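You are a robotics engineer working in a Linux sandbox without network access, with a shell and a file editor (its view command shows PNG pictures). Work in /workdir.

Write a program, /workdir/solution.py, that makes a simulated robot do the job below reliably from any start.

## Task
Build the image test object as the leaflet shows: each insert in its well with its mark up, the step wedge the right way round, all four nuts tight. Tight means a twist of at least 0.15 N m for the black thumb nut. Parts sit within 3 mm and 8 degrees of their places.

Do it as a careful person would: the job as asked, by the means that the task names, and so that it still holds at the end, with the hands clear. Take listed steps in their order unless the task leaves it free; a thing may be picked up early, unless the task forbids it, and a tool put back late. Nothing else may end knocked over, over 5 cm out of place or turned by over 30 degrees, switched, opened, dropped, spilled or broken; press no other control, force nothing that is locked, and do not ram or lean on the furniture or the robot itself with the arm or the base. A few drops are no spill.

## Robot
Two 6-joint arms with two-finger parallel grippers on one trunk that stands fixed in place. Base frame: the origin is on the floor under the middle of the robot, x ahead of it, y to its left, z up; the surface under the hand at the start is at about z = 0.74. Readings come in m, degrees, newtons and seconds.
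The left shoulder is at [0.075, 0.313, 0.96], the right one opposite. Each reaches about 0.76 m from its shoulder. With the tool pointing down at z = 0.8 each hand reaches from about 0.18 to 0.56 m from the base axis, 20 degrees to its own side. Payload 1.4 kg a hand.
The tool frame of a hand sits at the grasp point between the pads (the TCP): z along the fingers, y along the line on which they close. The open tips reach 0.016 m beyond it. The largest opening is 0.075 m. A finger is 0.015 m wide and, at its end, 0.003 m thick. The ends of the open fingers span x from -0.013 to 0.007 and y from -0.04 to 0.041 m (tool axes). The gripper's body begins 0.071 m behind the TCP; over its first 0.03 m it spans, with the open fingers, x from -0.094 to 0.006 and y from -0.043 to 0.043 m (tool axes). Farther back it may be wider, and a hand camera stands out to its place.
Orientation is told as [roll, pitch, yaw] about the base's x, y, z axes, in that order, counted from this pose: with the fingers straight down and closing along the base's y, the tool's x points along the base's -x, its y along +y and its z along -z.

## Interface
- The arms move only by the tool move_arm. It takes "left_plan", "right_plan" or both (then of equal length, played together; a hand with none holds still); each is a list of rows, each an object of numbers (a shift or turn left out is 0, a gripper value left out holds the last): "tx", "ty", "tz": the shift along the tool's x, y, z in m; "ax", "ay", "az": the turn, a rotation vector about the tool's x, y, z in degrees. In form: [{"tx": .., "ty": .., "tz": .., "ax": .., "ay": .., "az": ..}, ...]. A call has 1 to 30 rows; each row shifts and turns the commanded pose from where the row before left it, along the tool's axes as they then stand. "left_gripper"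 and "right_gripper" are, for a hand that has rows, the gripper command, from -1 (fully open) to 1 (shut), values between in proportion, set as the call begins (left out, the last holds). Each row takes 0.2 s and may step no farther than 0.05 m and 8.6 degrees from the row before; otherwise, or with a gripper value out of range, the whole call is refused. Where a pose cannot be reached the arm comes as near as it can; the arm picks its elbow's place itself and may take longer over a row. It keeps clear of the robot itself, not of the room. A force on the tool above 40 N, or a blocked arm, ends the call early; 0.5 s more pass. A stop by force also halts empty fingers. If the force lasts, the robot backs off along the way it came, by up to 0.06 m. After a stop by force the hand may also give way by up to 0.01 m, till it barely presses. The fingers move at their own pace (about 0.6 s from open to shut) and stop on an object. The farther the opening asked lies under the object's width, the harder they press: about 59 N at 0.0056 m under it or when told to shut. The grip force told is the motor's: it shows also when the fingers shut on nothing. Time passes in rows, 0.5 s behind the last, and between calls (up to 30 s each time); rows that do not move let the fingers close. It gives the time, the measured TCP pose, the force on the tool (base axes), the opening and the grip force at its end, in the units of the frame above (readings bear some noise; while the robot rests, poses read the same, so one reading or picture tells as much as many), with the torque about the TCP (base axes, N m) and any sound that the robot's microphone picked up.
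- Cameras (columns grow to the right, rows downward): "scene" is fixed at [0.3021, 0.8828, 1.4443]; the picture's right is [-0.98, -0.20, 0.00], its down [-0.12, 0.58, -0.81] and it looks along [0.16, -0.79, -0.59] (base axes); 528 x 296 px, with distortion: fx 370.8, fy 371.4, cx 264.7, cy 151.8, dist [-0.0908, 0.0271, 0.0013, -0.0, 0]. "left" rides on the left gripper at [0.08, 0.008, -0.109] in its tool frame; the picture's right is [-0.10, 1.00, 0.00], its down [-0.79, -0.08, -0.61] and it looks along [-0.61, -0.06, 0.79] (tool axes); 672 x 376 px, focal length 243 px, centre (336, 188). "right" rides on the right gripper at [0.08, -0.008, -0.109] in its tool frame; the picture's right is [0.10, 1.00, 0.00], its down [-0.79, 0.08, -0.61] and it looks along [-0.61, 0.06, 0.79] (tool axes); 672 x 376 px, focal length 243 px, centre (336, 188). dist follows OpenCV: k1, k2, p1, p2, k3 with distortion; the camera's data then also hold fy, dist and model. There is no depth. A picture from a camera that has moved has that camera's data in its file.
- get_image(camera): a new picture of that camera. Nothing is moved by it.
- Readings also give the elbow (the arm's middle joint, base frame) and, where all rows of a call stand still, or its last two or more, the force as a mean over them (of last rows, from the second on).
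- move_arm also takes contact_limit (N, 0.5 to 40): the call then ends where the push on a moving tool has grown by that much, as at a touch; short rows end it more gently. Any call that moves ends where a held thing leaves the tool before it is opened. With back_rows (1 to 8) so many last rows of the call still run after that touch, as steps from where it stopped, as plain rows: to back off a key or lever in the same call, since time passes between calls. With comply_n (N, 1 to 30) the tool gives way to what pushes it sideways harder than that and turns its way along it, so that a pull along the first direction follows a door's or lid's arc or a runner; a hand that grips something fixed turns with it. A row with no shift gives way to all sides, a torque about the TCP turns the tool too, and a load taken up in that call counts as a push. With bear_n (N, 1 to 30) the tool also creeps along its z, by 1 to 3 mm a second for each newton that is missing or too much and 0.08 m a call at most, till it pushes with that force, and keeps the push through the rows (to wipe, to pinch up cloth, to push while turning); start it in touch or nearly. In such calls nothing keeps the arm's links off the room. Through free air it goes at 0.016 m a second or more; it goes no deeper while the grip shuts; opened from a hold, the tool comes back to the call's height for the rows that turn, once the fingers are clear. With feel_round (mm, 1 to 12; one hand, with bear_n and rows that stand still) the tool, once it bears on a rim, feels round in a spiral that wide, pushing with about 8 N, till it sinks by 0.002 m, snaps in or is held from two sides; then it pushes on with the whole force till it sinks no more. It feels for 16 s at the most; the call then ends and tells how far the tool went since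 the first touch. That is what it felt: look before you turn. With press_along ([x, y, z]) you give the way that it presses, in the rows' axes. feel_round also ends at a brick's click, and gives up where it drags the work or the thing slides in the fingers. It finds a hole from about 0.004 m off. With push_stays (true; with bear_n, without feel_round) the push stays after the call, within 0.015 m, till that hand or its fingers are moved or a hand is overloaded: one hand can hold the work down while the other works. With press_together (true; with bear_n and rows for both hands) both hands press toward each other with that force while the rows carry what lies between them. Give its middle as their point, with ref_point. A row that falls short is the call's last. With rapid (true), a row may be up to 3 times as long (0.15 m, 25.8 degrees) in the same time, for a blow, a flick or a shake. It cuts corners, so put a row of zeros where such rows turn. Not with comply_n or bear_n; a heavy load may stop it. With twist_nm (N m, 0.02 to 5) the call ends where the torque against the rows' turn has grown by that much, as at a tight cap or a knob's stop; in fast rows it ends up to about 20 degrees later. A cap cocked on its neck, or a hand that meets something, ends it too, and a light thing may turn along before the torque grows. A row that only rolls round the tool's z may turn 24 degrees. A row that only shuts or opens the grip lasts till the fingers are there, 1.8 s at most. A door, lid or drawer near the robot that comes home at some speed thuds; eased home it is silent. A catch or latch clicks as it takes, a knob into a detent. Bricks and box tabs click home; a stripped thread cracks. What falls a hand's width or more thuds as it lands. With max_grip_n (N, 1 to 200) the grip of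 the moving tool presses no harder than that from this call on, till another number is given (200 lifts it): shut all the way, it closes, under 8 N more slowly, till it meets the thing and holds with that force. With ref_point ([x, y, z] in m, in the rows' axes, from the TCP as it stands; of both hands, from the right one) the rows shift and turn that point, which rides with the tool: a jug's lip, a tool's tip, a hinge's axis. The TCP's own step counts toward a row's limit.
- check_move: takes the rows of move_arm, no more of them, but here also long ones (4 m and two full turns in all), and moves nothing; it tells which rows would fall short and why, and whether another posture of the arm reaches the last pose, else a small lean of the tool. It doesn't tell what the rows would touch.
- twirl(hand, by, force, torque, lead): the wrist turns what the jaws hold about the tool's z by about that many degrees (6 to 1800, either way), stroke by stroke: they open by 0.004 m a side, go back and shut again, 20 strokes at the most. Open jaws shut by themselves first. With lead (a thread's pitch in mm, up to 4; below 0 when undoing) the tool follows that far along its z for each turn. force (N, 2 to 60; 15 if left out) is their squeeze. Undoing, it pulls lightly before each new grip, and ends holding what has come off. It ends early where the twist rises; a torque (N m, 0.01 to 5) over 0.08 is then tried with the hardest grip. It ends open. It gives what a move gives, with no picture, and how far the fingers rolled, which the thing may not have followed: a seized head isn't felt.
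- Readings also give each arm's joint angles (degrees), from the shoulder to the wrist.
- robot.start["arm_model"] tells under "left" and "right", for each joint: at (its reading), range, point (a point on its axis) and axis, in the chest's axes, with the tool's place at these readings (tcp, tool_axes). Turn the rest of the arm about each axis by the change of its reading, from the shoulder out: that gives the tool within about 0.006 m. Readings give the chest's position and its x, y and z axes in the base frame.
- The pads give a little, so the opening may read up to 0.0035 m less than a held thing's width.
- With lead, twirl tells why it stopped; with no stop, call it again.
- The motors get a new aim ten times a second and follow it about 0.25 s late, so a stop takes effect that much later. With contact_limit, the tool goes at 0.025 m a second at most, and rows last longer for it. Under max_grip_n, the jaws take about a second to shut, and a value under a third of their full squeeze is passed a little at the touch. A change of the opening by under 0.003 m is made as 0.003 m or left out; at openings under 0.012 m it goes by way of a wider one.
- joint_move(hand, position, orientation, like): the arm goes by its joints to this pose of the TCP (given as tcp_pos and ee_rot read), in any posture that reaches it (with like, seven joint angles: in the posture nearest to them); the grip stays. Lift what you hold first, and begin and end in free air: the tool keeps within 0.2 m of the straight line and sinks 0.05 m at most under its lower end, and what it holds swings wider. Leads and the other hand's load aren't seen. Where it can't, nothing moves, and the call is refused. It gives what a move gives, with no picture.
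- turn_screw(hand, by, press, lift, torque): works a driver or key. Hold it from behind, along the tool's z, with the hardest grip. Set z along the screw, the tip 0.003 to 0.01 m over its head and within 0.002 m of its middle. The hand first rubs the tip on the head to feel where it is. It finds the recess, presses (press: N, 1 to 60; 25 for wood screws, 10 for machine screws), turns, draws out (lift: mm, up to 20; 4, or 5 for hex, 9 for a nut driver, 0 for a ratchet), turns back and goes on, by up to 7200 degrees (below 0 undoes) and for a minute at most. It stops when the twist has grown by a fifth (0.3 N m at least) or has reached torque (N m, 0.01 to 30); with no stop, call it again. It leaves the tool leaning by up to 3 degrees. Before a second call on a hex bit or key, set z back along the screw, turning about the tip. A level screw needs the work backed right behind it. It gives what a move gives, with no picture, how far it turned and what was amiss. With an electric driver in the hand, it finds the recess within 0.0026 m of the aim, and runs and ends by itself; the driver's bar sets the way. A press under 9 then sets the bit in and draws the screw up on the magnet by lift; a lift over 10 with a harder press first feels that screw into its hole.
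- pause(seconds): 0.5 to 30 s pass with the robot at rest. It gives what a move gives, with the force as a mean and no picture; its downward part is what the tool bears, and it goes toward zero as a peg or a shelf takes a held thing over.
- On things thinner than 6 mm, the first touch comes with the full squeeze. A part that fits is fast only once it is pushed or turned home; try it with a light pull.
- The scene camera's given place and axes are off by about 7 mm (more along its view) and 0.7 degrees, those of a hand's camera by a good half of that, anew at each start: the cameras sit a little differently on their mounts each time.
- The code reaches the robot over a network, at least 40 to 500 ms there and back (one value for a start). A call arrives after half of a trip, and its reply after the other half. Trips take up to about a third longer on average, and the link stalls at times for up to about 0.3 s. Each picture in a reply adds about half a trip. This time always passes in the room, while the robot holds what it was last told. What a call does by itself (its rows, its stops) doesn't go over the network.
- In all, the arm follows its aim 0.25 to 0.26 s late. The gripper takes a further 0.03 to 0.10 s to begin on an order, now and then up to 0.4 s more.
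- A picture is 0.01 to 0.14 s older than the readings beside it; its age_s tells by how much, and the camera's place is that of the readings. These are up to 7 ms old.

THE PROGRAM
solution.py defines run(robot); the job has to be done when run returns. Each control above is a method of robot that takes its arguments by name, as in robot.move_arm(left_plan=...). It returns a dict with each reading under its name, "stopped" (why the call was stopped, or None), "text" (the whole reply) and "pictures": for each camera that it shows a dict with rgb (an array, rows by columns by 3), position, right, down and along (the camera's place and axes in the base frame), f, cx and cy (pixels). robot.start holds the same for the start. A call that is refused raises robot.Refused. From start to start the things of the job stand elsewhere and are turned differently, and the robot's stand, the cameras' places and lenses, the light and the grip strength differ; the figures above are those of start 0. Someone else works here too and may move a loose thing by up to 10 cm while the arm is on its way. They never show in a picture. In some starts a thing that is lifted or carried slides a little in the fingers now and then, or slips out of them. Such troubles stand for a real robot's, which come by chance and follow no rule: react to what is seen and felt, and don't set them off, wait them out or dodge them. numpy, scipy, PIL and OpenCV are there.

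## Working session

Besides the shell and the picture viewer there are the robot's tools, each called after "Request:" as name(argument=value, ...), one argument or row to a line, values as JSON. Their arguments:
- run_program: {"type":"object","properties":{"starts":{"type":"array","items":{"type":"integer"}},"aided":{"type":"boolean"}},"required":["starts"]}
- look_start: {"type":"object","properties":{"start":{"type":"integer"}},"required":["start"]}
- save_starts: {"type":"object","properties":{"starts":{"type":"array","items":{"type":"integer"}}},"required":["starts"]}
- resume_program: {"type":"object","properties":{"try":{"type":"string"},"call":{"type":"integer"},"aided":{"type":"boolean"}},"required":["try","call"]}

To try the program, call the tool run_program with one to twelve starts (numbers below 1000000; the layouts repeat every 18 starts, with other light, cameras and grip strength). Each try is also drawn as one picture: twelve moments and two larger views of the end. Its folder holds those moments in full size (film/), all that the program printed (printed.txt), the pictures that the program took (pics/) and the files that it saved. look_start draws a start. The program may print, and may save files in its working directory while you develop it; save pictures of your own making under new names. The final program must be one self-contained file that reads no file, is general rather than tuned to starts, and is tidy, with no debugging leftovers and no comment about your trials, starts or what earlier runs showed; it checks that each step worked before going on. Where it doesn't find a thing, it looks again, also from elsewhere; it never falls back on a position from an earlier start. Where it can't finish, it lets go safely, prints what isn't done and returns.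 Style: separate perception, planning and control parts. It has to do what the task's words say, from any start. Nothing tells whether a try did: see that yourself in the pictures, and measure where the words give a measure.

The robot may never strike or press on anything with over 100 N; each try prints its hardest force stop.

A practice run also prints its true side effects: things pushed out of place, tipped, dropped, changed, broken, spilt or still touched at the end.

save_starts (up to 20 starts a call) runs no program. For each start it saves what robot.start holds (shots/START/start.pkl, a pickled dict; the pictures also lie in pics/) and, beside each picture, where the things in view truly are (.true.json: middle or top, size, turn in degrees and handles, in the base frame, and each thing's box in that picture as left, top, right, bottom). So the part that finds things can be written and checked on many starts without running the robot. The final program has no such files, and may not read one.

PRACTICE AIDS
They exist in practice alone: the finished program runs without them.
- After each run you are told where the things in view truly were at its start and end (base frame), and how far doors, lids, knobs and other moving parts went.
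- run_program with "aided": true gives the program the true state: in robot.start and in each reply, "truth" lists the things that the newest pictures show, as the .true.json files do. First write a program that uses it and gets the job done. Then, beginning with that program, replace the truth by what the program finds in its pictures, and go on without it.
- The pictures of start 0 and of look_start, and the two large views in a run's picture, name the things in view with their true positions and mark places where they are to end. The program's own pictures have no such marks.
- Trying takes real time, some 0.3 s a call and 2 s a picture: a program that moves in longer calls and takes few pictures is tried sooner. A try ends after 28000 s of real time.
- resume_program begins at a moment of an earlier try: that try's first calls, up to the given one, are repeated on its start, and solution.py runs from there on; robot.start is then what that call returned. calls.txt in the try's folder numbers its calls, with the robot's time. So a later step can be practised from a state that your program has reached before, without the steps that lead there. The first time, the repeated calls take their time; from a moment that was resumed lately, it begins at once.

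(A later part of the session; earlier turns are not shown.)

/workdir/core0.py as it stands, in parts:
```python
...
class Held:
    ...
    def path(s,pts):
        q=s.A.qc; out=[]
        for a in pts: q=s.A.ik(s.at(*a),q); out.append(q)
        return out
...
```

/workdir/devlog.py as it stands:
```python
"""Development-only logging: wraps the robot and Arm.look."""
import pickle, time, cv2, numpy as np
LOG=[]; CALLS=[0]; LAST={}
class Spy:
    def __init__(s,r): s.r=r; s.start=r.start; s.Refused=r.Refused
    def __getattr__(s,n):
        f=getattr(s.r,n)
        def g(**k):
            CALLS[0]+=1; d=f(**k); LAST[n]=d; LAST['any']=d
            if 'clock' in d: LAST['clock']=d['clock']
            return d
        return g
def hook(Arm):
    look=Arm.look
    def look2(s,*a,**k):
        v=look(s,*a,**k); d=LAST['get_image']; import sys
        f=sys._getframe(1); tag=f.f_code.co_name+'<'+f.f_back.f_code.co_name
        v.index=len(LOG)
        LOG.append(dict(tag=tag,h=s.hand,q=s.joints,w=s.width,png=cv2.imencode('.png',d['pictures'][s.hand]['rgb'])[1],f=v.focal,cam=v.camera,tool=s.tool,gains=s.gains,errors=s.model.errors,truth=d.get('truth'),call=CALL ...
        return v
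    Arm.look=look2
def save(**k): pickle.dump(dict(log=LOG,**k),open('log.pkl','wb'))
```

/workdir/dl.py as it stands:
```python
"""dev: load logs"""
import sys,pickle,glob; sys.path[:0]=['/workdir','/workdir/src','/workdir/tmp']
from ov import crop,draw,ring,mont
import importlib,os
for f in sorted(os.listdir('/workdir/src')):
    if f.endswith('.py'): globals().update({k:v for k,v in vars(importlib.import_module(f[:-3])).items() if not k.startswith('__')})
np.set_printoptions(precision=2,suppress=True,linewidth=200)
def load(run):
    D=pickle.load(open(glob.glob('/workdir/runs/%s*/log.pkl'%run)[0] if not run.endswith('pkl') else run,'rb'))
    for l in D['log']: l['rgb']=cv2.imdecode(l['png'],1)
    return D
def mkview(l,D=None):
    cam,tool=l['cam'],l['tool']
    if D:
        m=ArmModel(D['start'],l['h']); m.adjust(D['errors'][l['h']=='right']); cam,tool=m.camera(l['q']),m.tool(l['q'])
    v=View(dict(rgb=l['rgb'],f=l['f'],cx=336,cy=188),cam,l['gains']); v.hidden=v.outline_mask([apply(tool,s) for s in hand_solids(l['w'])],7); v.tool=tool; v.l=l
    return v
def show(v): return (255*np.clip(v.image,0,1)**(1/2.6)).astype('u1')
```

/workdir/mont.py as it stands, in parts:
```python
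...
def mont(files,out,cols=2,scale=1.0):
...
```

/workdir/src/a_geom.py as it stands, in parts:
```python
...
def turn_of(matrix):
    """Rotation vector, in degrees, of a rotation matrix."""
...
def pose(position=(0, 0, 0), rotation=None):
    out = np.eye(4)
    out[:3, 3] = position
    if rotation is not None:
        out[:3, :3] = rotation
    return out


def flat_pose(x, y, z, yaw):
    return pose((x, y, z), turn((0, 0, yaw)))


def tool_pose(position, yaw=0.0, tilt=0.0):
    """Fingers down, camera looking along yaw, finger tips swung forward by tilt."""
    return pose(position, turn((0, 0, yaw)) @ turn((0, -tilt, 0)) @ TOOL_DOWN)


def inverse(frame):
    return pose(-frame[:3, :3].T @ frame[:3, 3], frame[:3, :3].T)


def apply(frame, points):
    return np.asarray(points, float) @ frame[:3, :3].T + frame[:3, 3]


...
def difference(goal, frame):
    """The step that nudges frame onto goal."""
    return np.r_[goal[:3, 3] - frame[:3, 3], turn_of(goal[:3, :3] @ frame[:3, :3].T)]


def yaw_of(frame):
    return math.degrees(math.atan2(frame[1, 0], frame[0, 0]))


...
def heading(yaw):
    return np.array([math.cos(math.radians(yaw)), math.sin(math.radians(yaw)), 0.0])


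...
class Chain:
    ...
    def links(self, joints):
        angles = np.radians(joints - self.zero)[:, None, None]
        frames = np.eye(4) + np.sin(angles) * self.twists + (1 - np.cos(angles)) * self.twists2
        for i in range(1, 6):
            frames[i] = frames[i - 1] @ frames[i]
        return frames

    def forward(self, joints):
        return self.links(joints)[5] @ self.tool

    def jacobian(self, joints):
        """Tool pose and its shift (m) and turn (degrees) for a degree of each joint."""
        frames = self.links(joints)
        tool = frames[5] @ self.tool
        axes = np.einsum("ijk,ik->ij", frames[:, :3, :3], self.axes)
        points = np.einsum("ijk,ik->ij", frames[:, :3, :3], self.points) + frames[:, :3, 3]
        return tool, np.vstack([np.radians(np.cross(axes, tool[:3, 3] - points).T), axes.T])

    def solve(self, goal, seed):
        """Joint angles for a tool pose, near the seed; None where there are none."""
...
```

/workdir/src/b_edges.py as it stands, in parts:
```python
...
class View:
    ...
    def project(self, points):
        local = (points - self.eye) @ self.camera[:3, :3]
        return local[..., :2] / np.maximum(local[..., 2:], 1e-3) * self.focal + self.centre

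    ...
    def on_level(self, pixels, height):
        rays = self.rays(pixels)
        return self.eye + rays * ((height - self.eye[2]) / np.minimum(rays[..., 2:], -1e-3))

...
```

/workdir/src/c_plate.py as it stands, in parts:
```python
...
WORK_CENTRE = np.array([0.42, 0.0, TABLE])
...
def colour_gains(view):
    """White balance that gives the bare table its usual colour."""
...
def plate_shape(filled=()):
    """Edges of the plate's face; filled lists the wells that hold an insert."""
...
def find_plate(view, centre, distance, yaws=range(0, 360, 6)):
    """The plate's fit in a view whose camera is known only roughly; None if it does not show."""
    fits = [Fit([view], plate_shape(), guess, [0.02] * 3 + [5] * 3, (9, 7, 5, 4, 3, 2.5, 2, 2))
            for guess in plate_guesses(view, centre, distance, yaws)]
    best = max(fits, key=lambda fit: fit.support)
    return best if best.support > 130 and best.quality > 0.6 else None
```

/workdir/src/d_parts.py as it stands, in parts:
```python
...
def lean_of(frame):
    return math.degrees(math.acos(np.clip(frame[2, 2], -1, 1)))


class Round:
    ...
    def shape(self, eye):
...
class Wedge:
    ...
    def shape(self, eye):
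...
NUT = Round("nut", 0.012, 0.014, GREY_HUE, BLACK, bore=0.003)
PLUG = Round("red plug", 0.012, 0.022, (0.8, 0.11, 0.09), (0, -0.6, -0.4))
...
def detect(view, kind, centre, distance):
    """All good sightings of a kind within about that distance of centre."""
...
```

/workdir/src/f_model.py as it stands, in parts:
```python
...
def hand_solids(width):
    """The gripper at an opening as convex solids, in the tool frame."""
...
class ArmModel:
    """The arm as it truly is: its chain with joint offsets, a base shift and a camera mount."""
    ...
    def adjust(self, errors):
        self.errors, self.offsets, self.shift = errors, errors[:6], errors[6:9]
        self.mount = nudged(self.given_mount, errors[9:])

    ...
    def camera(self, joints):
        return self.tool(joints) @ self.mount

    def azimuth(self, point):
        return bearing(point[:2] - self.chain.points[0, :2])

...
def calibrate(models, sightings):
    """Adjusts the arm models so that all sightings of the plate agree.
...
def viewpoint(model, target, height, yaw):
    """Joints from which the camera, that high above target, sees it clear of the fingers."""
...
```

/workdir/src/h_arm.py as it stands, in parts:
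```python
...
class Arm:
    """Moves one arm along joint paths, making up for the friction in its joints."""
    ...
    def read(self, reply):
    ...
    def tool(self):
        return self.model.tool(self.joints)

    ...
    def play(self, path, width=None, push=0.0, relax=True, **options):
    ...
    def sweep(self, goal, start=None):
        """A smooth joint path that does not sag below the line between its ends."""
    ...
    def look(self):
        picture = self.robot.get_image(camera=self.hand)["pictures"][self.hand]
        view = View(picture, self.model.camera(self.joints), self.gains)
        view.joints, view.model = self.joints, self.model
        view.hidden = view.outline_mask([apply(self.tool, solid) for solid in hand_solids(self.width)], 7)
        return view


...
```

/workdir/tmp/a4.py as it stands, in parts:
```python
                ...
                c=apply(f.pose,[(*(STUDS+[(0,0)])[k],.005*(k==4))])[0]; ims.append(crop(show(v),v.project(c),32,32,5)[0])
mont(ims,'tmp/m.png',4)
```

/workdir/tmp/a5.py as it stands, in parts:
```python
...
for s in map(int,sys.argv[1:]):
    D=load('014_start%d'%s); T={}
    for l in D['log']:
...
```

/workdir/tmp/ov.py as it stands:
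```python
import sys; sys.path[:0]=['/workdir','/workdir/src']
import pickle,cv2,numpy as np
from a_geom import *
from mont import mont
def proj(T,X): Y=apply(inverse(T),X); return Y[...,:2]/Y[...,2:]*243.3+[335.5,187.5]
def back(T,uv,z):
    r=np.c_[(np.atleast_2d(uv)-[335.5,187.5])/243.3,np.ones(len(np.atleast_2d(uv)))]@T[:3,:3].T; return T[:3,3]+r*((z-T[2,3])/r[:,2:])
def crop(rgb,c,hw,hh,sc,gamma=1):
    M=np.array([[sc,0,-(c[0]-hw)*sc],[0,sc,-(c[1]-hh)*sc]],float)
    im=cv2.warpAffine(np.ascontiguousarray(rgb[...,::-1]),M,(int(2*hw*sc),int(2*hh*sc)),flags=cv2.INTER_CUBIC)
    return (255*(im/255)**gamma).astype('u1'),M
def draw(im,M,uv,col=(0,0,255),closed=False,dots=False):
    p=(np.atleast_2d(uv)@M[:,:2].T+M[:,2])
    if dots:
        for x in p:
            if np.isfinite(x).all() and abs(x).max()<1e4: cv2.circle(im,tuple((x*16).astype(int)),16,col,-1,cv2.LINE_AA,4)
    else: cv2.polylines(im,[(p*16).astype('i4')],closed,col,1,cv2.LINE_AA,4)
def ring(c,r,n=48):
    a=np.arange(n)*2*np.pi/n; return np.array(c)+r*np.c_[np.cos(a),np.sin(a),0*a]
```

```bash
cd /workdir; cat > tmp/a6.py <<'E'
from dl import *
D=load('014_start12'); T={}
for i,l in enumerate(D['log']):
    for t in l['truth']: T.setdefault((t['name'],tuple(t['centre']),t['yaw']),[]).append(i)
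for k in sorted(T):
    if k[0][:4] in('step','pink','red ','whit'): print(k,T[k])
ims=[]
for s,i,k in ((4,16,NUT),(4,17,NUT),(5,17,NUT),(12,16,NUT),(7,6,SPACER),(5,8,SPACER),(12,8,SPACER),(7,7,BLUE),(5,7,YELLOW),(12,7,GREEN),(4,15,PLUG),(5,14,PLUG)):
    D=load('014_start%d'%s); v=mkview(D['log'][i],D); F=[f for f in detect(v,k,v.on_level(np.array([336,90.]),.75),.27) if lean_of(f.pose)<5]
    if not F: continue
    f=min(F,key=lambda f:f.range); g=Fit([v],k.shape,f.pose,[.002]*3+[.1]*3,(2,2)); m=g.matches[0]
    im,M=crop(show(v),v.project(f.pose[:3,3]),27,27,6,.6 if k is NUT else 1); draw(im,M,v.project(apply(g.pose,m.local)),(0,0,255),dots=True); draw(im,M,m.found[g.agree>.5],(0,255,0),dots=True)
    ims.append(cv2.putText(im,'%.2f r%.2f'%(f.quality,f.range),(5,20),0,.5,(0,255,255),1))
mont(ims,'tmp/m.png',4)
E
./r a6; grep -i -A3 "side effect\|moved" runs/014_start12/*.txt | head
```

```text
('pink insert plate', (0.477, 0.081, 0.766), 33.0) [0, 1, 2, 3, 4, 5, 6, 7, 8, 9, 10, 11, 12, 13, 14, 15, 16, 17]
('red contrast plug', (0.42, -0.255, 0.755), 78.0) [0, 1, 2, 3, 4, 5, 6, 7, 8, 9, 10, 11, 12, 13, 14, 15, 16, 17]
('step wedge', (0.441, 0.301, 0.758), 0.0) [1, 5, 6, 7, 8, 9, 10, 11, 12, 13, 14, 15, 16, 17]
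('white spacer', (0.442, 0.403, 0.753), -90.0) [1]
('white spacer', (0.493, 0.271, 0.753), -90.0) [0, 2, 5, 6, 7, 8, 9, 10, 11, 12, 13, 14, 15, 16, 17]
('white spacer', (0.493, 0.337, 0.753), -90.0) [0, 5, 6, 7, 9, 10, 11, 12, 13, 14, 15, 16, 17]
('white spacer', (0.494, 0.403, 0.753), -90.0) [0, 1, 2, 3, 4, 5, 6, 7, 8, 9, 10, 11, 12, 13, 14, 15, 16, 17]
```

View /workdir/tmp/m.png

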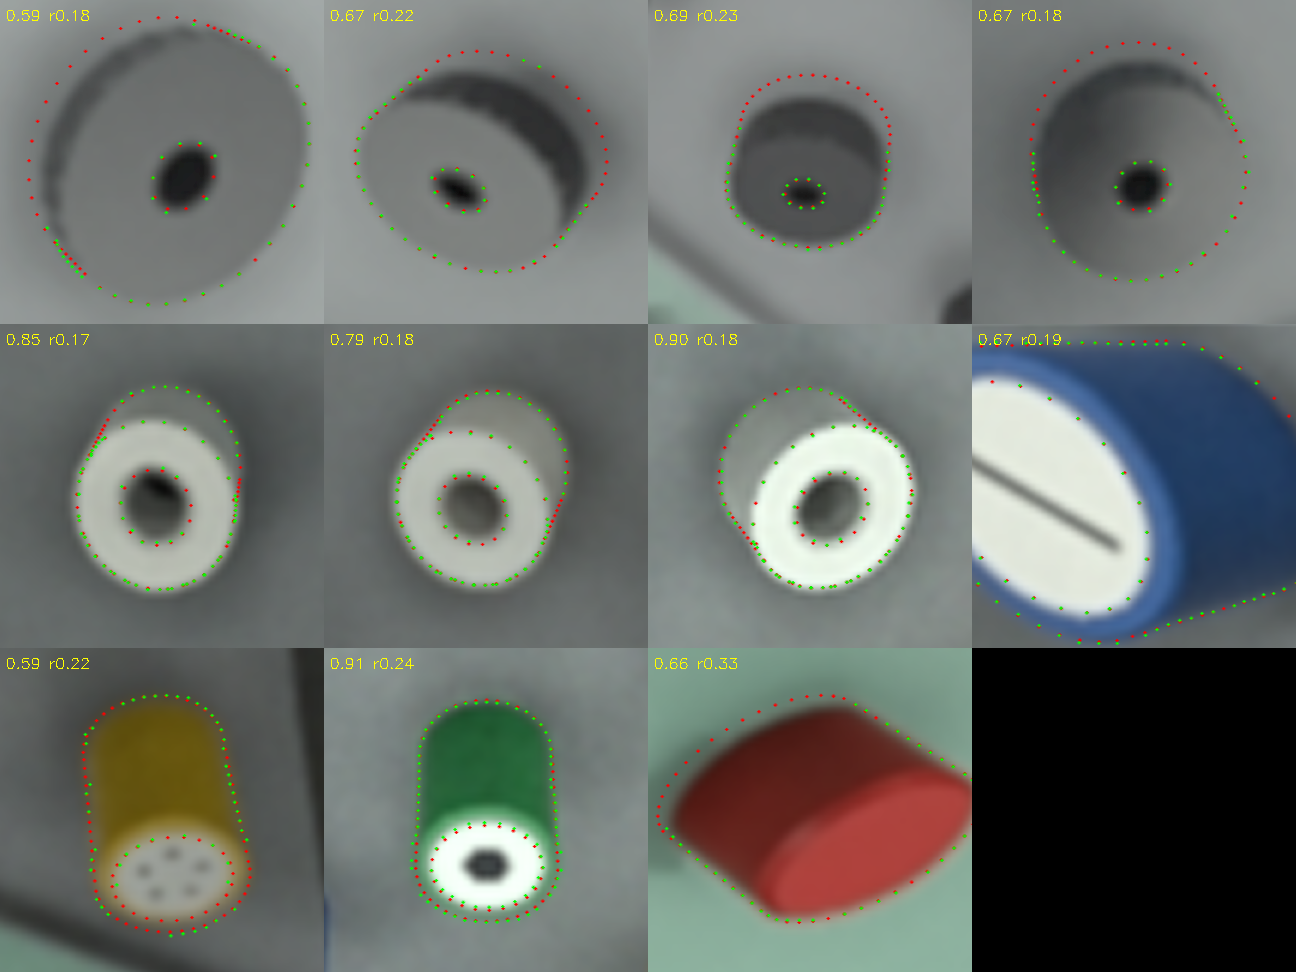

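```bash
cd /workdir; cp solution.py tmp/survey_exp.py; cat > solution.py <<'E'
import sys; sys.path[:0]=['/workdir','/workdir/src']
from h_arm import *
from d_parts import *
import devlog; devlog.hook(Arm)
np.set_printoptions(precision=2,suppress=True,linewidth=200)
def run(robot):
    robot=devlog.Spy(robot); arms=[Arm(robot,h) for h in ('left','right')]; L,R=arms; S=[]
    def go(a,q,**k): a.play(a.sweep(q),**k)
    def park(a): go(a,np.array([-25,15,90,70,90,0.]))
    try:
        park(arms[1]); P=None
        for a in arms:
            m=a.model
            go(a,viewpoint(m,np.array([.47,0,.76]),.27,m.azimuth(WORK_CENTRE)+m.side*30)); v=a.look(); a.gains=colour_gains(v); v.image*=np.float32(a.gains); devlog.LOG[-1]['gains']=a.gains
            f=find_plate(v,WORK_CENTRE,.2)
            P=f.pose; S.append((m,a.joints,inverse(v.camera)@f.pose,0)); _,P=calibrate([x.model for x in arms],S); az=m.azimuth(P[:3,3])
            for dy,h in ((70,.19),(25,.15),(-25,.2),(-60,.2)):
                q=viewpoint(m,P[:3,3],h,az+m.side*dy)
                if q is None: print('no view'); continue
                go(a,q); v=a.look(); f=find_plate(v,P[:3,3],.04,yaw_of(P)+np.arange(-8,9,4))
                if f: S.append((m,a.joints,inverse(v.camera)@f.pose,0)); r,P=calibrate([x.model for x in arms],S)
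            park(a)
        m=R.model
        go(R,viewpoint(m,np.array([.55,-.28,.75]),.22,0)); v=R.look(); nuts=sorted((f.pose[:3,3] for f in detect(v,NUT,(.55,-.28),.15) if lean_of(f.pose)<5),key=lambda p:p[0]); print(nuts)
        go(R,viewpoint(m,np.array([.3,-.25,.75]),.25,0)); v=R.look(); plug=[f.pose[:3,3] for f in detect(v,PLUG,(.3,-.25),.2)]; print(plug)
        for p,yaw in ((nuts[0],0),(plug[0],70)):
            for tilt,up,back in ((0,.05,0),(15,.04,0.01),(30,.04,.04),(35,.035,.07)):
                q=m.solve(tool_pose(p+up*UP-back*heading(yaw),yaw,tilt))
                if q is None: print('no',tilt); continue
                go(R,q); R.look()
            go(R,m.solve(tool_pose(p+.12*UP,yaw,0)))
        go(L,L.model.solve(tool_pose((.38,.16,.88),0,0)),width=.03)
        go(R,m.solve(tool_pose((.33,-.06,.88),90,45))); R.look(); print('L',L.tool[:3,3]); devlog.LOG[-1]['other']=L.tool
        go(L,L.model.solve(tool_pose((.33,.24,.88),90,0))); R.look(); devlog.LOG[-1]['other']=L.tool
        go(L,L.model.solve(tool_pose((.33,.2,.88),-90,0))); R.look(); devlog.LOG[-1]['other']=L.tool
        park(L)
        go(R,m.solve(tool_pose((.36,-.05,.81),40,0)))
        for yaw in (-30,0,30,60,90,130):
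            out=[]
            for x in (.31,.29,.27,.25,.23,.21,.19):
                q=m.solve(tool_pose((x,-.05,.80),yaw,0))
                if q is None: out.append('-'); continue
                step=inverse(R.command)@m.chain.forward(q); row=dict(zip(("tx","ty","tz","ax","ay","az"),np.r_[step[:3,3],turn_of(step[:3,:3])].tolist()))
                t=robot.check_move(right_plan=[row])['text']; out.append('ok' if 'short' not in t or 'No row' in t else 'X')
                if x in(.31,.19) and yaw==0: print(t[:400])
            print(yaw,out)
    finally: devlog.save(errors=[a.model.errors for a in arms],start=robot.start)
E
```

```text
(no output)
```

Request:
run_program(
  starts=[0],
  aided=true,
)

```text
start 0: the program ran to its end; ended at 109 s after 94 calls; force stops 0; side effects: none; picture: runs/015_start0/film.png
truly, at the start (base frame, m): pink insert plate middle [0.534, 0.039, 0.766], turned 111.0 degrees; blue fibre insert middle [0.545, 0.29, 0.758], turned -90.0 degrees; yellow speck insert middle [0.649, 0.356, 0.758], turned -90.0 degrees; green mass insert middle [0.597, 0.224, 0.758], turned -90.0 degrees; green mass insert middle [0.649, 0.29, 0.758], turned -90.0 degrees; blue fibre insert middle [0.597, 0.356, 0.758], turned -90.0 degrees; yellow speck insert middle [0.545, 0.224, 0.758], turned -90.0 degrees; yellow speck insert middle [0.597, 0.29, 0.758], turned -90.0 degrees; green mass insert middle [0.545, 0.356, 0.758], turned -90.0 degrees; blue fibre insert middle [0.649, 0.224, 0.758], turned -90.0 degrees; step wedge middle [0.441, 0.254, 0.758], turned 0.0 degrees; clear cover plate middle [0.545, -0.176, 0.753], turned 0.0 degrees; red contrast plug middle [0.282, -0.231, 0.751], turned 0.0 degrees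; white spacer middle [0.493, 0.356, 0.753], turned -90.0 degrees; white spacer middle [0.493, 0.29, 0.753], turned -90.0 degrees; white spacer middle [0.493, 0.224, 0.753], turned -90.0 degrees
truly, at the end (base frame, m): pink insert plate middle [0.534, 0.039, 0.766], turned 111.0 degrees; blue fibre insert middle [0.545, 0.29, 0.758], turned -90.0 degrees; yellow speck insert middle [0.649, 0.356, 0.758], turned -90.0 degrees; green mass insert middle [0.597, 0.224, 0.758], turned -90.0 degrees; green mass insert middle [0.649, 0.29, 0.758], turned -90.0 degrees; blue fibre insert middle [0.597, 0.356, 0.758], turned -90.0 degrees; yellow speck insert middle [0.545, 0.224, 0.758], turned -90.0 degrees; yellow speck insert middle [0.597, 0.29, 0.758], turned -90.0 degrees; green mass insert middle [0.545, 0.356, 0.758], turned -90.0 degrees; blue fibre insert middle [0.649, 0.224, 0.758], turned -90.0 degrees; step wedge middle [0.441, 0.254, 0.758], turned 0.0 degrees; clear cover plate middle [0.545, -0.176, 0.753], turned 0.0 degrees; red contrast plug middle [0.282, -0.231, 0.751], turned 0.0 degrees; white spacer middle [0.493, 0.356, 0.753], turned -90.0 degrees; white spacer middle [0.493, 0.29, 0.753], turned -90.0 degrees; white spacer middle [0.441, 0.356, 0.753], turned -90.0 degrees
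no view
no view
[array([ 0.49, -0.28,  0.75]), array([ 0.55, -0.28,  0.75]), array([ 0.6 , -0.28,  0.75]), array([ 0.65, -0.28,  0.75])]
[array([ 0.26, -0.24,  0.75])]
L [0.38 0.16 0.88]
-30 ['ok', 'ok', 'ok', 'ok', 'ok', 'ok', 'ok']
every row is in reach
every row is in reach
0 ['ok', 'ok', 'ok', 'ok', 'ok', 'ok', 'ok']
30 ['ok', 'ok', 'ok', 'ok', 'ok', 'ok', 'X']
60 ['ok', 'ok', 'ok', 'ok', 'ok', 'X', 'X']
90 ['ok', 'ok', 'ok', 'ok', 'ok', 'X', 'X']
130 ['ok', 'ok', 'ok', 'X', 'X', 'X', 'X']
```

```bash
cd /workdir; cat > tmp/a7.py <<'E'
from dl import *
D=load('015_start0'); ims=[]; L=D['log']; print(len(L)); print(D['errors'][1]*np.array([1]*6+[1e3]*6+[1]*3))
for i in range(len(L)-11,len(L)-3):
    v=mkview(L[i],D); k=NUT if i<len(L)-7 else PLUG
    c=np.array([.49,-.28,.751]) if k is NUT else np.array([.26,-.24,.751])
    F=[f for f in detect(v,k,c,.03) if lean_of(f.pose)<5]
    p=F[0].pose if F else pose(c); print(i,len(F),p[:3,3]*1e3)
    im,M=crop(show(v),v.project(p[:3,3]),27,27,6,.6 if k is NUT else 1); draw(im,M,v.project(apply(p,k.shape(v.eye-p[:3,3])[:,:3])),dots=True); ims.append(im)
mont(ims,'tmp/m.png',4); ims=[]
for l in L[-3:]:
    v=mkview(l,D); im,M=crop(show(v),v.project(apply(l['other'],(0,0,-.07))),110,110,2,.6)
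    for s in [CAMERA_CUBE]+hand_solids(.03): draw(im,M,cv2.convexHull(np.float32(v.project(apply(l['other'],s))))[:,0],closed=True)
    ims.append(im)
mont(ims,'tmp/m2.png',3); mont(['tmp/m.png','tmp/m2.png'],'tmp/m.png',1)
E
./r a7
```

```text
21
[-0.09  0.67  0.64  4.89  1.39 -0.5   3.9   1.01 -1.32 -1.74  1.93  1.63 -0.52  0.02 -0.2 ]
10 2 [ 475.52 -286.96  750.59]
11 2 [ 468.04 -288.83  751.  ]
12 0 [ 490. -280.  751.]
13 0 [ 490. -280.  751.]
14 1 [ 258.66 -237.09  749.14]
15 1 [ 258.42 -236.57  748.83]
16 1 [ 259.98 -228.11  744.35]
17 0 [ 260. -240.  751.]
```

View /workdir/tmp/m.png

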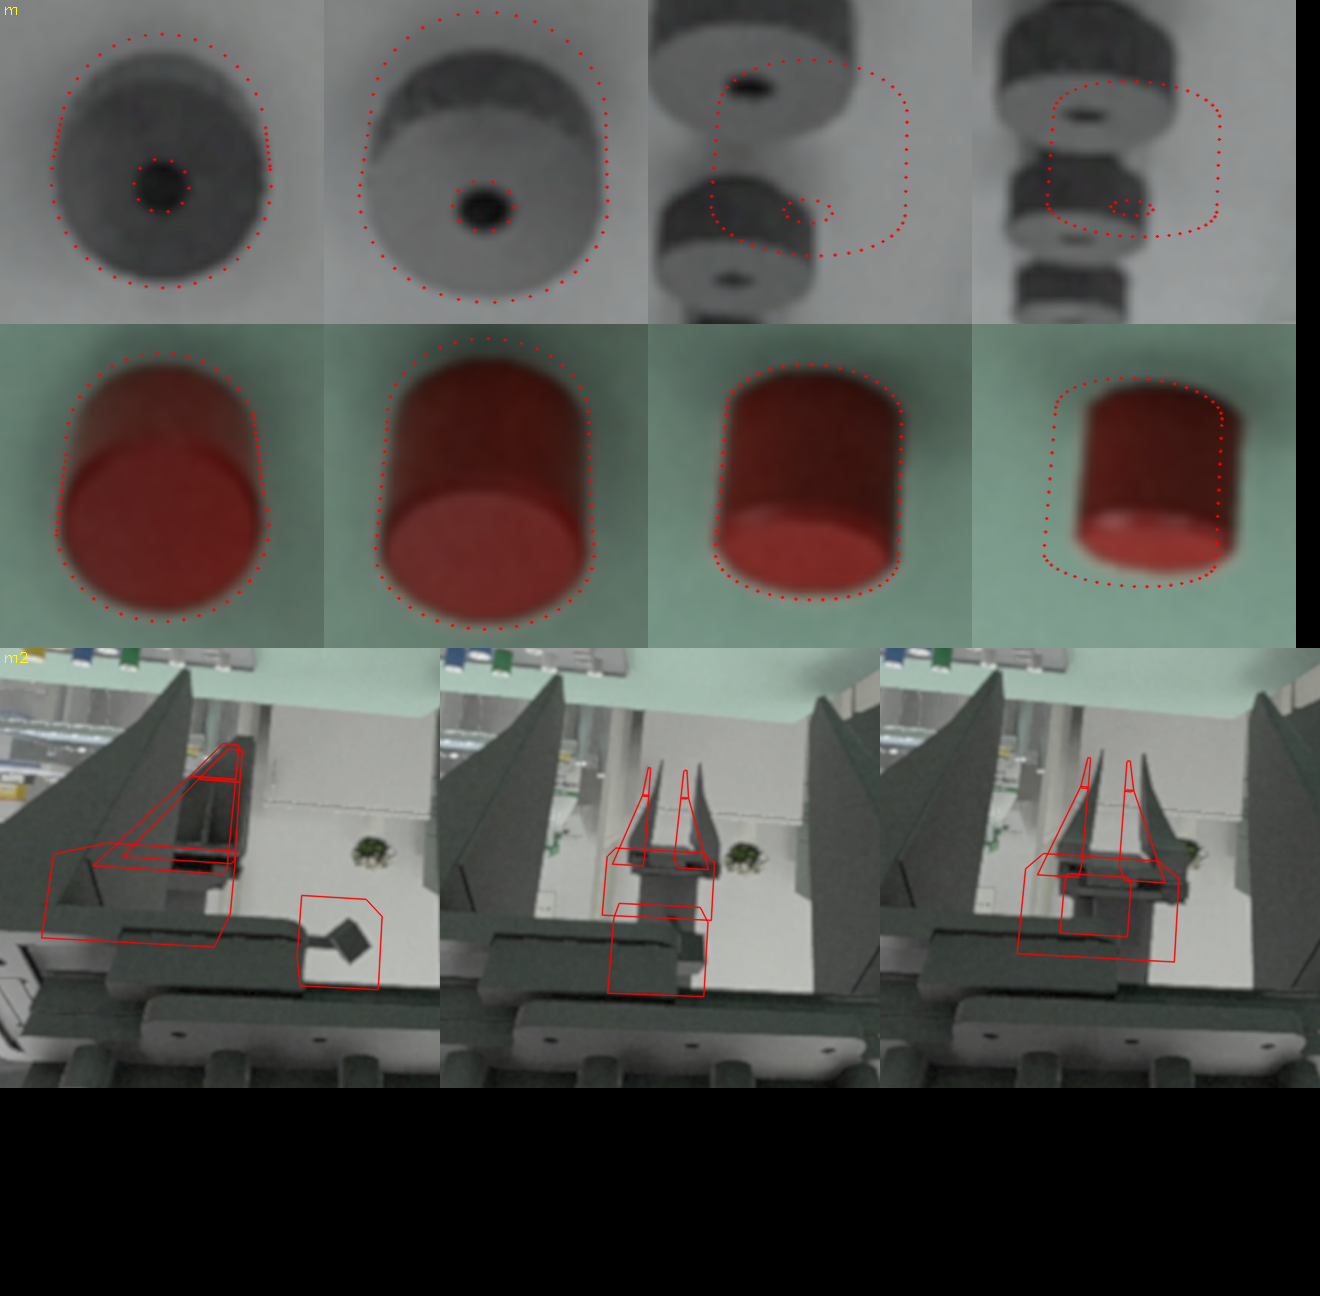

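```bash
cd /workdir; cat > tmp/a8.py <<'E'
from dl import *
D=load('015_start0'); L=D['log']; P=flat_pose(.534,.039,.76,111); print(D['errors'][0]*np.array([1]*6+[1e3]*6+[1]*3))
ims=[]
for i,l in enumerate(L[:10]):
    v=mkview(l,D); f=find_plate(v,P[:3,3],.06,np.arange(99,124,4))
    print(i,l['h'],l['q'],f and (round(f.support),round(f.quality,2),difference(f.pose,P)*np.array([1e3]*3+[1]*3),f.deviation*np.array([1e3]*3+[1]*3)))
    if l['h']=='right':
        im=np.ascontiguousarray(show(v)[...,::-1]); 
        if f: draw(im,np.eye(3)[:2],v.project(apply(f.pose,plate_shape()(0)[:,:3])),dots=True)
        ims.append(im)
mont(ims,'tmp/m.png',2)
E
./r a8
```

```text
[ 0.04  1.05 -0.61  2.37  2.42 -0.73 -3.9  -1.01  2.36 -3.24 -0.26  0.19  0.56  0.24  0.09]
0 left [38.44 53.6  35.51 82.29 94.8  28.2 ] (363, np.float64(0.91), array([-7.9 ,  3.81, -0.08,  0.06,  0.07,  0.59]), array([0.14, 0.06, 0.21, 0.12, 0.12, 0.07]))
1 left [30.29 57.61 51.63 50.23 97.04 25.24] (326, np.float64(0.88), array([-8.11,  2.86, -0.21, -0.  , -0.2 ,  0.59]), array([0.05, 0.03, 0.08, 0.05, 0.07, 0.04]))
2 left [ 28.47  55.55  45.1   63.03  82.1  -23.  ] (321, np.float64(0.88), array([-11.03,   4.77,  -1.32,   0.01,   0.29,   0.73]), array([0.06, 0.08, 0.15, 0.09, 0.13, 0.05]))
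3 left [ 26.6   62.92  31.88  75.87  74.71 -60.08] (341, np.float64(0.91), array([-7.59,  2.69,  2.14, -0.16, -0.17,  0.5 ]), array([0.04, 0.07, 0.13, 0.09, 0.11, 0.05]))
4 right [38.75 52.57 37.31 81.43 94.92 28.64] (333, np.float64(0.92), array([-8.53,  3.27, -0.6 ,  0.03, -0.  ,  0.58]), array([0.17, 0.09, 0.23, 0.16, 0.12, 0.09]))
5 right [ 39.64  61.09  41.86  49.37 100.61  26.38] (349, np.float64(0.89), array([-8.68,  3.64, -0.2 , -0.08, -0.19,  0.57]), array([0.06, 0.04, 0.07, 0.05, 0.06, 0.05]))
6 right [ 34.84  56.95  39.59  59.73  80.21 -24.52] (379, np.float64(0.96), array([-8.22,  3.8 ,  0.29,  0.05,  0.1 ,  0.54]), array([0.06, 0.07, 0.13, 0.08, 0.08, 0.05]))
7 right [ 17.39  55.43  36.67  73.74  54.38 -75.94] (380, np.float64(0.9), array([-8.06,  3.24,  0.53, -0.07, -0.  ,  0.75]), array([0.06, 0.23, 0.19, 0.08, 0.09, 0.06]))
8 right [ 3.1  63.52 29.33 75.73 88.69  3.71] (203, np.float64(0.92), array([-5.15,  2.44,  1.25, -0.18, -0.29,  0.79]), array([0.18, 0.51, 0.34, 0.12, 0.09, 0.08]))
9 right [ 11.55   5.19 117.94  50.59  88.62  12.19] (186, np.float64(0.91), array([-23.76,  -3.67, -10.83,  -0.74,   1.12,   0.28]), array([1.01, 1.21, 1.01, 0.18, 0.14, 0.16]))
```

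View /workdir/tmp/m.png

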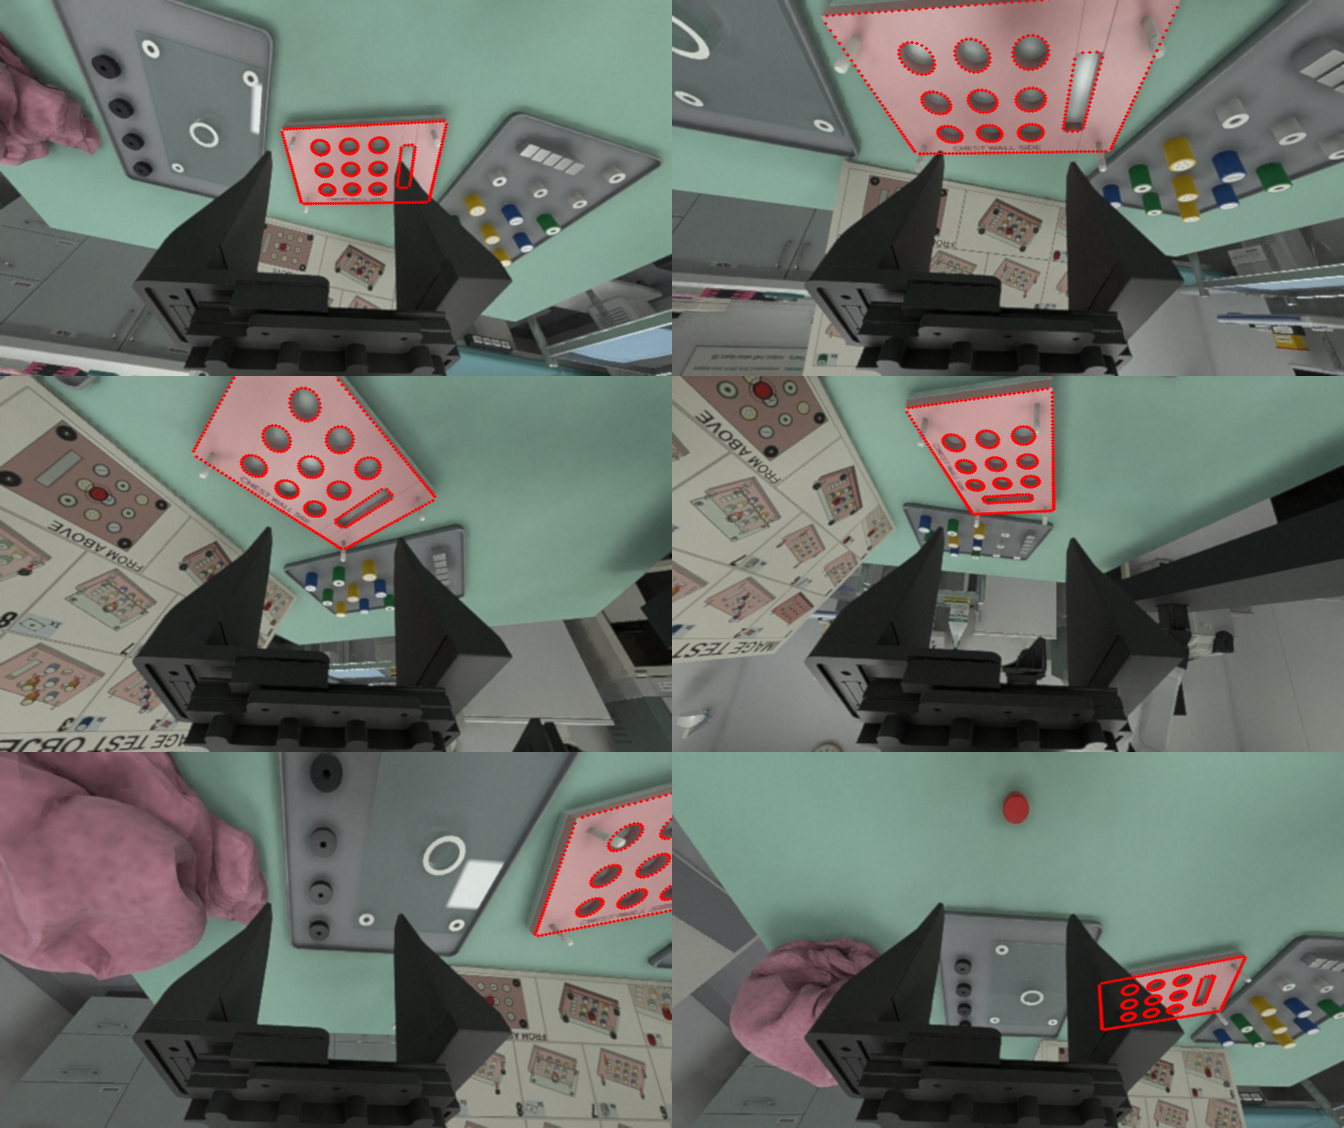

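```bash
cd /workdir; cat > tmp/a9.py <<'E'
from dl import *
out={}
for run in ('015_start0','014_start4','014_start5','014_start7','014_start12'):
    D=load(run); L=D['log']; t=[t for l in L for t in l['truth'] if 'pink' in t['name']][0]; P=flat_pose(*t['centre'][:2],.76,t['yaw']); S=[]
    for i,l in enumerate(L):
        v=mkview(l,D); p=v.project(P[:3,3])
        if not(-20<p[0]<690 and -20<p[1]<300): continue
        f=find_plate(v,P[:3,3],.05,t['yaw']+np.arange(-8,9,4))
        if f: S.append((l['h'],l['q'],inverse(v.camera)@f.pose,f.deviation,i))
    out[run]=(D['start'],P,S)
pickle.dump(out,open('tmp/cal.pkl','wb'))
E
./r a9; cat > tmp/a10.py <<'E'
from dl import *
out=pickle.load(open('tmp/cal.pkl','rb'))
for run,(start,P,S) in out.items():
  for h in ('left','right'):
    m=ArmModel(start,h); s=[x for x in S if x[0]==h]
    for sag in (0,1):
        def res(x):
            m.adjust(x[:15]*m.SPREADS*np.array([1,2,2,1,1,1]+[1]*9)); r=[]
            for _,q,seen,dev,i in s:
                J=m.chain.jacobian(q)[1][2]/np.radians(1); dq=np.zeros(6); dq[1:4]=-sag*x[15:18]*3*J[1:4]
                w=1/np.hypot(2*dev,np.array([.0006]*3+[.15]*3)); r.append(difference(m.camera(q+dq)@seen,P)*w)
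            return np.r_[np.concatenate(r),x[:6],x[6:9]*.3,x[9:]]
        r=least_squares(res,np.zeros(18)); e=np.linalg.norm(r.fun[:-18].reshape(-1,6),axis=1)
        print(run[4:],h,'sag' if sag else '   ','cost %.0f'%(2*r.cost),np.round(e,1),m.errors[:6],np.round(m.errors[6:12]*1e3,0),r.x[15:]*3 if sag else '')
E
./r a10
```

```text
start0 left     cost 41 [0.8 1.4 3.7 3. ] [ 0.27  3.86 -4.11  3.09  2.4  -1.13] [-0. -0. 11. -3.  1.  1.] 
start0 left sag cost 35 [1.2 1.5 3.3 2.4] [ 0.25  3.   -2.55  2.52  2.36 -1.15] [-1.  0. 15. -4.  1.  0.] [ 2.64 -5.15 -0.41]
start0 right     cost 371 [3.7 5.1 2.8 5.6 6.8 4.  7.8 8.6 5.  4.9 4.9] [-0.59  3.61 -4.99  7.03  1.26 -0.47] [ 3. -3. -2. -1.  1.  1.] 
start0 right sag cost 205 [4.1 4.8 2.7 3.5 5.3 3.9 5.5 5.4 2.5 2.4 2.5] [-0.36 -1.28 -2.39  7.89  1.48 -0.33] [ 10.   1. -15.  -2.  -0.  -3.] [ 5.41 -2.04 -5.96]
start4 left     cost 44 [2.6 1.3 3.2 1.8 1.8 1.5 2.1 1.5] [-0.29  0.16 -0.15 -0.46 -2.19 -1.93] [-0.  4. -1. -6.  2. -1.] 
start4 left sag cost 42 [2.3 1.3 3.1 1.7 1.8 1.6 2.1 1.3] [-0.3  -0.51  0.03 -0.52 -2.18 -1.94] [ 0.  4. -1. -7.  2. -0.] [0.94 0.66 0.74]
start4 right     cost 24 [1.8 2.4 2.  1.8] [-0.38  0.41  0.66 -0.65  0.04 -2.23] [-1.  5.  2. -1.  3.  1.] 
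start4 right sag cost 15 [1.3 1.6 1.2 0.8] [-0.28 -1.53  0.55 -0.01  0.08 -2.19] [ 0.  7. -6. -2.  3.  2.] [1.29 1.66 1.67]
start5 left     cost 53 [1.6 2.9 2.3 1.7 1.9 3.6] [-0.3   0.96 -0.55  0.55 -1.04 -0.26] [ 2.  2.  5.  7.  4. -5.] 
start5 left sag cost 41 [1.9 2.6 1.8 1.4 1.3 3.1] [-0.34 -0.71 -0.4   0.51 -1.06 -0.29] [ 3.  1.  3.  7.  4. -3.] [1.51 2.89 1.7 ]
start5 right     cost 44 [1.4 1.2 2.2 2.6 2.5 1.4 3.3 1.5] [ 0.62  0.73 -1.01  1.17  1.43 -0.77] [ 3. -1.  2. -2.  2. -1.] 
start5 right sag cost 39 [1.4 1.2 2.  2.6 2.3 1.2 2.9 1.4] [ 0.64 -0.53 -0.43  1.09  1.44 -0.75] [ 3. -1.  0. -2.  2. -1.] [1.6  0.04 1.81]
start7 left     cost 38 [1.1 2.3 2.8 2.  2.7] [-0.18  0.52  0.53 -1.49 -1.3  -0.14] [-1.  3.  7.  4. -3. -6.] 
start7 left sag cost 21 [1.3 1.4 1.7 1.7 1.7] [-0.18 -1.17  0.23 -1.31 -1.16 -0.21] [-1.  1.  3.  4. -2. -3.] [0.47 4.48 1.99]
start7 right     cost 52 [2.1 1.1 2.1 2.5 2.9 2.  3.4 2.3] [-0.28  0.32 -0.6   2.75 -0.19  0.97] [ 9. -1.  0.  5.  1.  0.] 
start7 right sag cost 48 [2.1 1.  1.8 2.5 2.7 2.  2.9 2.4] [-0.29 -0.94 -0.16  2.57 -0.21  0.95] [10. -0. -2.  4.  1.  0.] [1.29 1.45 1.81]
start12 left     cost 36 [1.8 1.6 1.4 1.5 1.4 1.1 2.2 1.8] [ 0.93  0.48 -1.22 -1.69  3.12  0.03] [-12.  -1.   1.   2.  -1.  -3.] 
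start12 left sag cost 32 [1.7 1.5 1.5 1.6 1.1 1.2 2.  1.3] [ 0.93 -0.39 -1.02 -1.88  3.18  0.01] [-11.  -2.   1.   1.  -1.  -3.] [0.93 1.82 0.99]
start12 right     cost 41 [2.  2.7 3.8 1.7 2.9] [ 0.    0.89 -0.7  -1.63  1.49  1.53] [-10.   2.   1.  -0.   2.   1.] 
start12 right sag cost 32 [2.1 2.3 3.  1.5 2.6] [ 0.04 -0.99 -0.4  -1.55  1.59  1.53] [-9.  4. -4. -1.  2.  2.] [1.22 2.5  1.01]
```

```bash
cd /workdir; cat > tmp/a11.py <<'E'
from dl import *
out=pickle.load(open('tmp/cal.pkl','rb'))
start,P,S=out['015_start0']; h='right'; D=load('015_start0'); print(D['log'][5]['f'],start['pictures']['right'].keys(),start['pictures']['right']['f'])
m=ArmModel(start,h); s=[x for x in S if x[0]==h]
for _,q,seen,dev,i in s:
    true=P@inverse(seen)@inverse(m.given_mount); q2=m.chain.solve(true,q)
    print(i,np.round(q),'dq',q2-q if q2 is not None else None,'dpose',difference(true,m.chain.forward(q))*np.array([1e3]*3+[1]*3),'dev',dev[[2,3]]*[1e3,1])
print(open('runs/015_start0/calls.txt').read()[:600])
E
./r a11
```

```text
243.3 dict_keys(['position', 'right', 'down', 'along', 'f', 'cx', 'cy', 'age_s', 'rgb']) 243.3
4 [39. 53. 37. 81. 95. 29.] dq [ -1.01   7.7  -12.25  10.51   0.92  -1.06] dpose [ -1.94 -16.34  -8.87  -4.56   4.13  -0.04] dev [0.23 0.16]
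5 [ 40.  61.  42.  49. 101.  26.] dq [ -1.14   7.08 -11.45  10.39   0.57  -1.13] dpose [ -0.97 -18.57 -16.96  -4.69   4.22  -0.36] dev [0.07 0.05]
6 [ 35.  57.  40.  60.  80. -25.] dq [-0.7   5.91 -8.84  9.34  1.   -0.84] dpose [ -6.36 -16.65 -16.2   -4.56   4.48  -0.28] dev [0.13 0.08]
7 [ 17.  55.  37.  74.  54. -76.] dq [-0.41  4.9  -6.89  8.5   1.28 -0.52] dpose [-12.35 -11.59 -15.71  -3.11   5.54  -0.24] dev [0.19 0.08]
8 [ 3. 64. 29. 76. 89.  4.] dq None dpose [-16.59  -5.31 -12.63  -1.07   6.43  -0.3 ] dev [0.34 0.12]
9 [ 12.   5. 118.  51.  89.  12.] dq [-0.29  4.89 -4.46  4.44  0.37 -0.62] dpose [ 1.63 -2.61 -2.58 -1.36  4.68  0.3 ] dev [1.01 0.18]
12 [  3.  24. 124.  -3.  90.   3.] dq [ 0.54  4.31 -5.86  6.83  0.7   0.48] dpose [  1.67   2.37 -12.51  -0.6    5.25  -0.25] dev [0.32 0.1 ]
13 [  3.  18. 137. -16.  90.   3.] dq [ 0.43  4.36 -5.43  6.24  0.69  0.5 ] dpose [  2.97   1.48 -14.29  -0.53   5.14  -0.39] dev [0.25 0.08]
18 [ 30.   7. 125.  16.  51. -51.] dq [-1.17  4.04 -4.04  6.21  0.79 -1.99] dpose [  4.22  -9.55 -13.12  -3.68   3.63  -0.2 ] dev [0.2  0.07]
19 [ 30.   7. 125.  16.  51. -51.] dq [-1.19  4.05 -4.08  6.29  0.78 -2.05] dpose [  4.24  -9.62 -13.04  -3.7    3.64  -0.17] dev [0.2  0.07]
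20 [ 30.   7. 125.  16.  51. -51.] dq [-1.2   4.06 -4.07  6.25  0.76 -2.04] dpose [  4.3   -9.59 -13.12  -3.68   3.64  -0.17] dev [0.2  0.07]
1 0.8 s joint_move
2 1.7 s joint_move
3 5.2 s move_arm
4 10.4 s move_arm
5 10.6 s get_image
6 13.4 s move_arm
7 13.6 s get_image
8 16.8 s move_arm
9 16.9 s get_image
10 19.6 s move_arm
11 19.7 s get_image
12 24.6 s move_arm
13 29.1 s move_arm
14 29.3 s get_image
15 32.1 s move_arm
16 32.3 s get_image
17 35.4 s move_arm
18 35.6 s get_image
19 38.6 s move_arm
20 38.7 s get_image
21 44.0 s move_arm
22 47.1 s move_arm
23 47.3 s get_image
24 51.1 s move_arm
25 51.2 s get_image
26 54.0 s move_arm
27 54.2 s get_image
28 56.2 s move_arm
29 56.4 s get_image
30 58.3 s move_arm
31 58.5 s get_image
32 60.
```

```bash
cd /workdir; cat > tmp/a10.py <<'E'
from dl import *
out=pickle.load(open('tmp/cal.pkl','rb'))
def torque(ch,q):
    F=ch.links(q); P=np.einsum('ijk,ik->ij',F[:,:3,:3],ch.points)+F[:,:3,3]; A=np.einsum('ijk,ik->ij',F[:,:3,:3],ch.axes); T=F[5]@ch.tool
    ms=[(1,1.24,(P[1]+P[2])/2),(2,.85,(P[2]+P[3])/2),(3,.46,P[4]),(4,.35,apply(T,(-.044,0,-.16))),(5,.55,apply(T,(-.035,0,-.1)))]
    return np.array([sum(A[j]@np.cross(c-P[j],(0,0,-9.81*m)) for k,m,c in ms if k>=j) for j in range(6)])
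tot={}
for run,(start,P,S) in out.items():
  for h in ('left','right'):
    m=ArmModel(start,h); s=[x for x in S if x[0]==h]; tq=[torque(m.chain,x[1]) for x in s]
    if run=='015_start0' and h=='right': print(np.array(tq))
    for name,f in dict(none=lambda x,t,q:0*t,flex=lambda x,t,q:t*np.r_[0,x[0]*.3,x[1]*.3,x[2]*1.5,x[2]*1.5,0],play=lambda x,t,q:np.r_[0,0,0,x[0]*np.tanh(t[3]/.05),x[1]*np.tanh(t[4]/.05),x[2]*np.tanh(t[5]/.02)]*.5,gain=lambda x,t,q:np.r_[0,x[:3]*(q[1:4]-60)*.02,0,0],both=lambda x,t,q:t*np.r_[0,x[0]*.3,x[1]*.3,x[2]*1.5,x[2]*1.5,0]+np.r_[0,0,0,x[3]*np.tanh(t[3]/.05),x[4]*np.tanh(t[4]/.05),x[5]*np.tanh(t[5]/.02)]*.5).items():
        def res(x):
            m.adjust(x[:15]*m.SPREADS*np.array([1,2,2,1,1,1]+[1]*9)); r=[]
            for (_,q,seen,dev,i),t in zip(s,tq):
                w=1/np.hypot(2*dev,np.array([.0006]*3+[.15]*3)); r.append(difference(m.camera(q+f(x[15:],t,q))@seen,P)*w)
            return np.r_[np.concatenate(r),x[:6],x[6:9]*.3,x[9:]]
        r=least_squares(res,np.zeros(21)); tot.setdefault(name,[]).append(round(2*r.cost))
        if name in('flex','both') and len(s)>6: print(run[4:],h,name,'cost %.0f'%(2*r.cost),m.errors[:6],np.round(m.errors[6:12]*1e3,0),r.x[15:])
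for k in tot: print(k,tot[k])
E
./r a10
```

```text
[[ 0.   10.45  4.63  0.34 -0.01  0.  ]
 [ 0.   11.59  5.17  0.75 -0.04 -0.  ]
 [ 0.   11.2   5.05  0.67  0.04  0.  ]
 [ 0.   10.85  4.81  0.48  0.18  0.  ]
 [ 0.   11.3   4.73  0.4   0.01 -0.  ]
 [ 0.    5.11  4.45  0.28  0.02 -0.  ]
 [ 0.    7.07  4.1   0.91  0.   -0.  ]
 [ 0.    6.03  3.76  0.99  0.   -0.  ]
 [ 0.    5.61  4.71  0.82  0.18  0.  ]
 [ 0.    5.61  4.71  0.82  0.18  0.  ]
 [ 0.    5.61  4.71  0.82  0.18  0.  ]]
start0 right flex cost 148 [-0.45 -1.84 -4.01  8.29  1.51 -0.45] [ 12.   4. -19.  -2.  -1.  -3.] [ 0.78  1.01 -0.31  0.    0.    0.  ]
start0 right both cost 147 [-0.45 -1.87 -4.    8.06  1.51 -0.45] [ 12.   4. -19.  -2.  -1.  -3.] [ 0.78  1.   -0.31  0.45 -0.    0.29]
start4 left flex cost 42 [-0.29 -0.27  0.35 -0.97 -2.15 -1.94] [ 0.  4.  0. -6.  2.  0.] [0.09 0.01 0.5  0.   0.   0.  ]
start4 left both cost 42 [-0.3  -0.3   0.41 -0.96 -2.15 -1.95] [ 0.  4.  1. -6.  2.  0.] [ 0.09 -0.01  0.5  -0.1   0.09  0.06]
start5 right flex cost 38 [ 0.65 -0.64  0.06  0.86  1.44 -0.75] [ 3. -1.  1. -2.  2. -0.] [ 0.25 -0.29  0.36  0.    0.    0.  ]
start5 right both cost 37 [ 0.65 -0.52  0.17  0.74  1.47 -0.74] [ 3. -1.  1. -3.  2. -1.] [ 0.23 -0.36  0.49  0.04 -0.37 -0.06]
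start7 right flex cost 48 [-0.29 -0.97  0.17  2.33 -0.2   0.95] [10. -0. -1.  4.  1.  1.] [0.21 0.01 0.43 0.   0.   0.  ]
start7 right both cost 42 [-0.26 -0.72  0.41  2.08 -0.18  0.98] [ 9. -1. -1.  4.  1. -0.] [ 0.17 -0.18  0.69  0.12 -0.72  0.19]
start12 left flex cost 32 [ 0.94 -0.24 -1.08 -2.12  3.17  0.03] [-11.  -1.   2.   1.  -1.  -2.] [0.12 0.35 0.42 0.   0.   0.  ]
start12 left both cost 31 [ 0.92 -0.36 -1.07 -2.04  3.14 -0.02] [-11.  -2.   2.   2.  -1.  -1.] [ 0.14  0.34  0.39 -0.06  0.2  -0.72]
none [41, 371, 44, 24, 53, 44, 38, 52, 36, 41]
flex [26, 148, 42, 15, 43, 38, 23, 48, 32, 36]
play [38, 365, 44, 20, 53, 42, 38, 47, 35, 37]
gain [24, 103, 43, 14, 45, 37, 26, 48, 33, 35]
both [24, 147, 42, 11, 42, 37, 23, 42, 31, 32]
```

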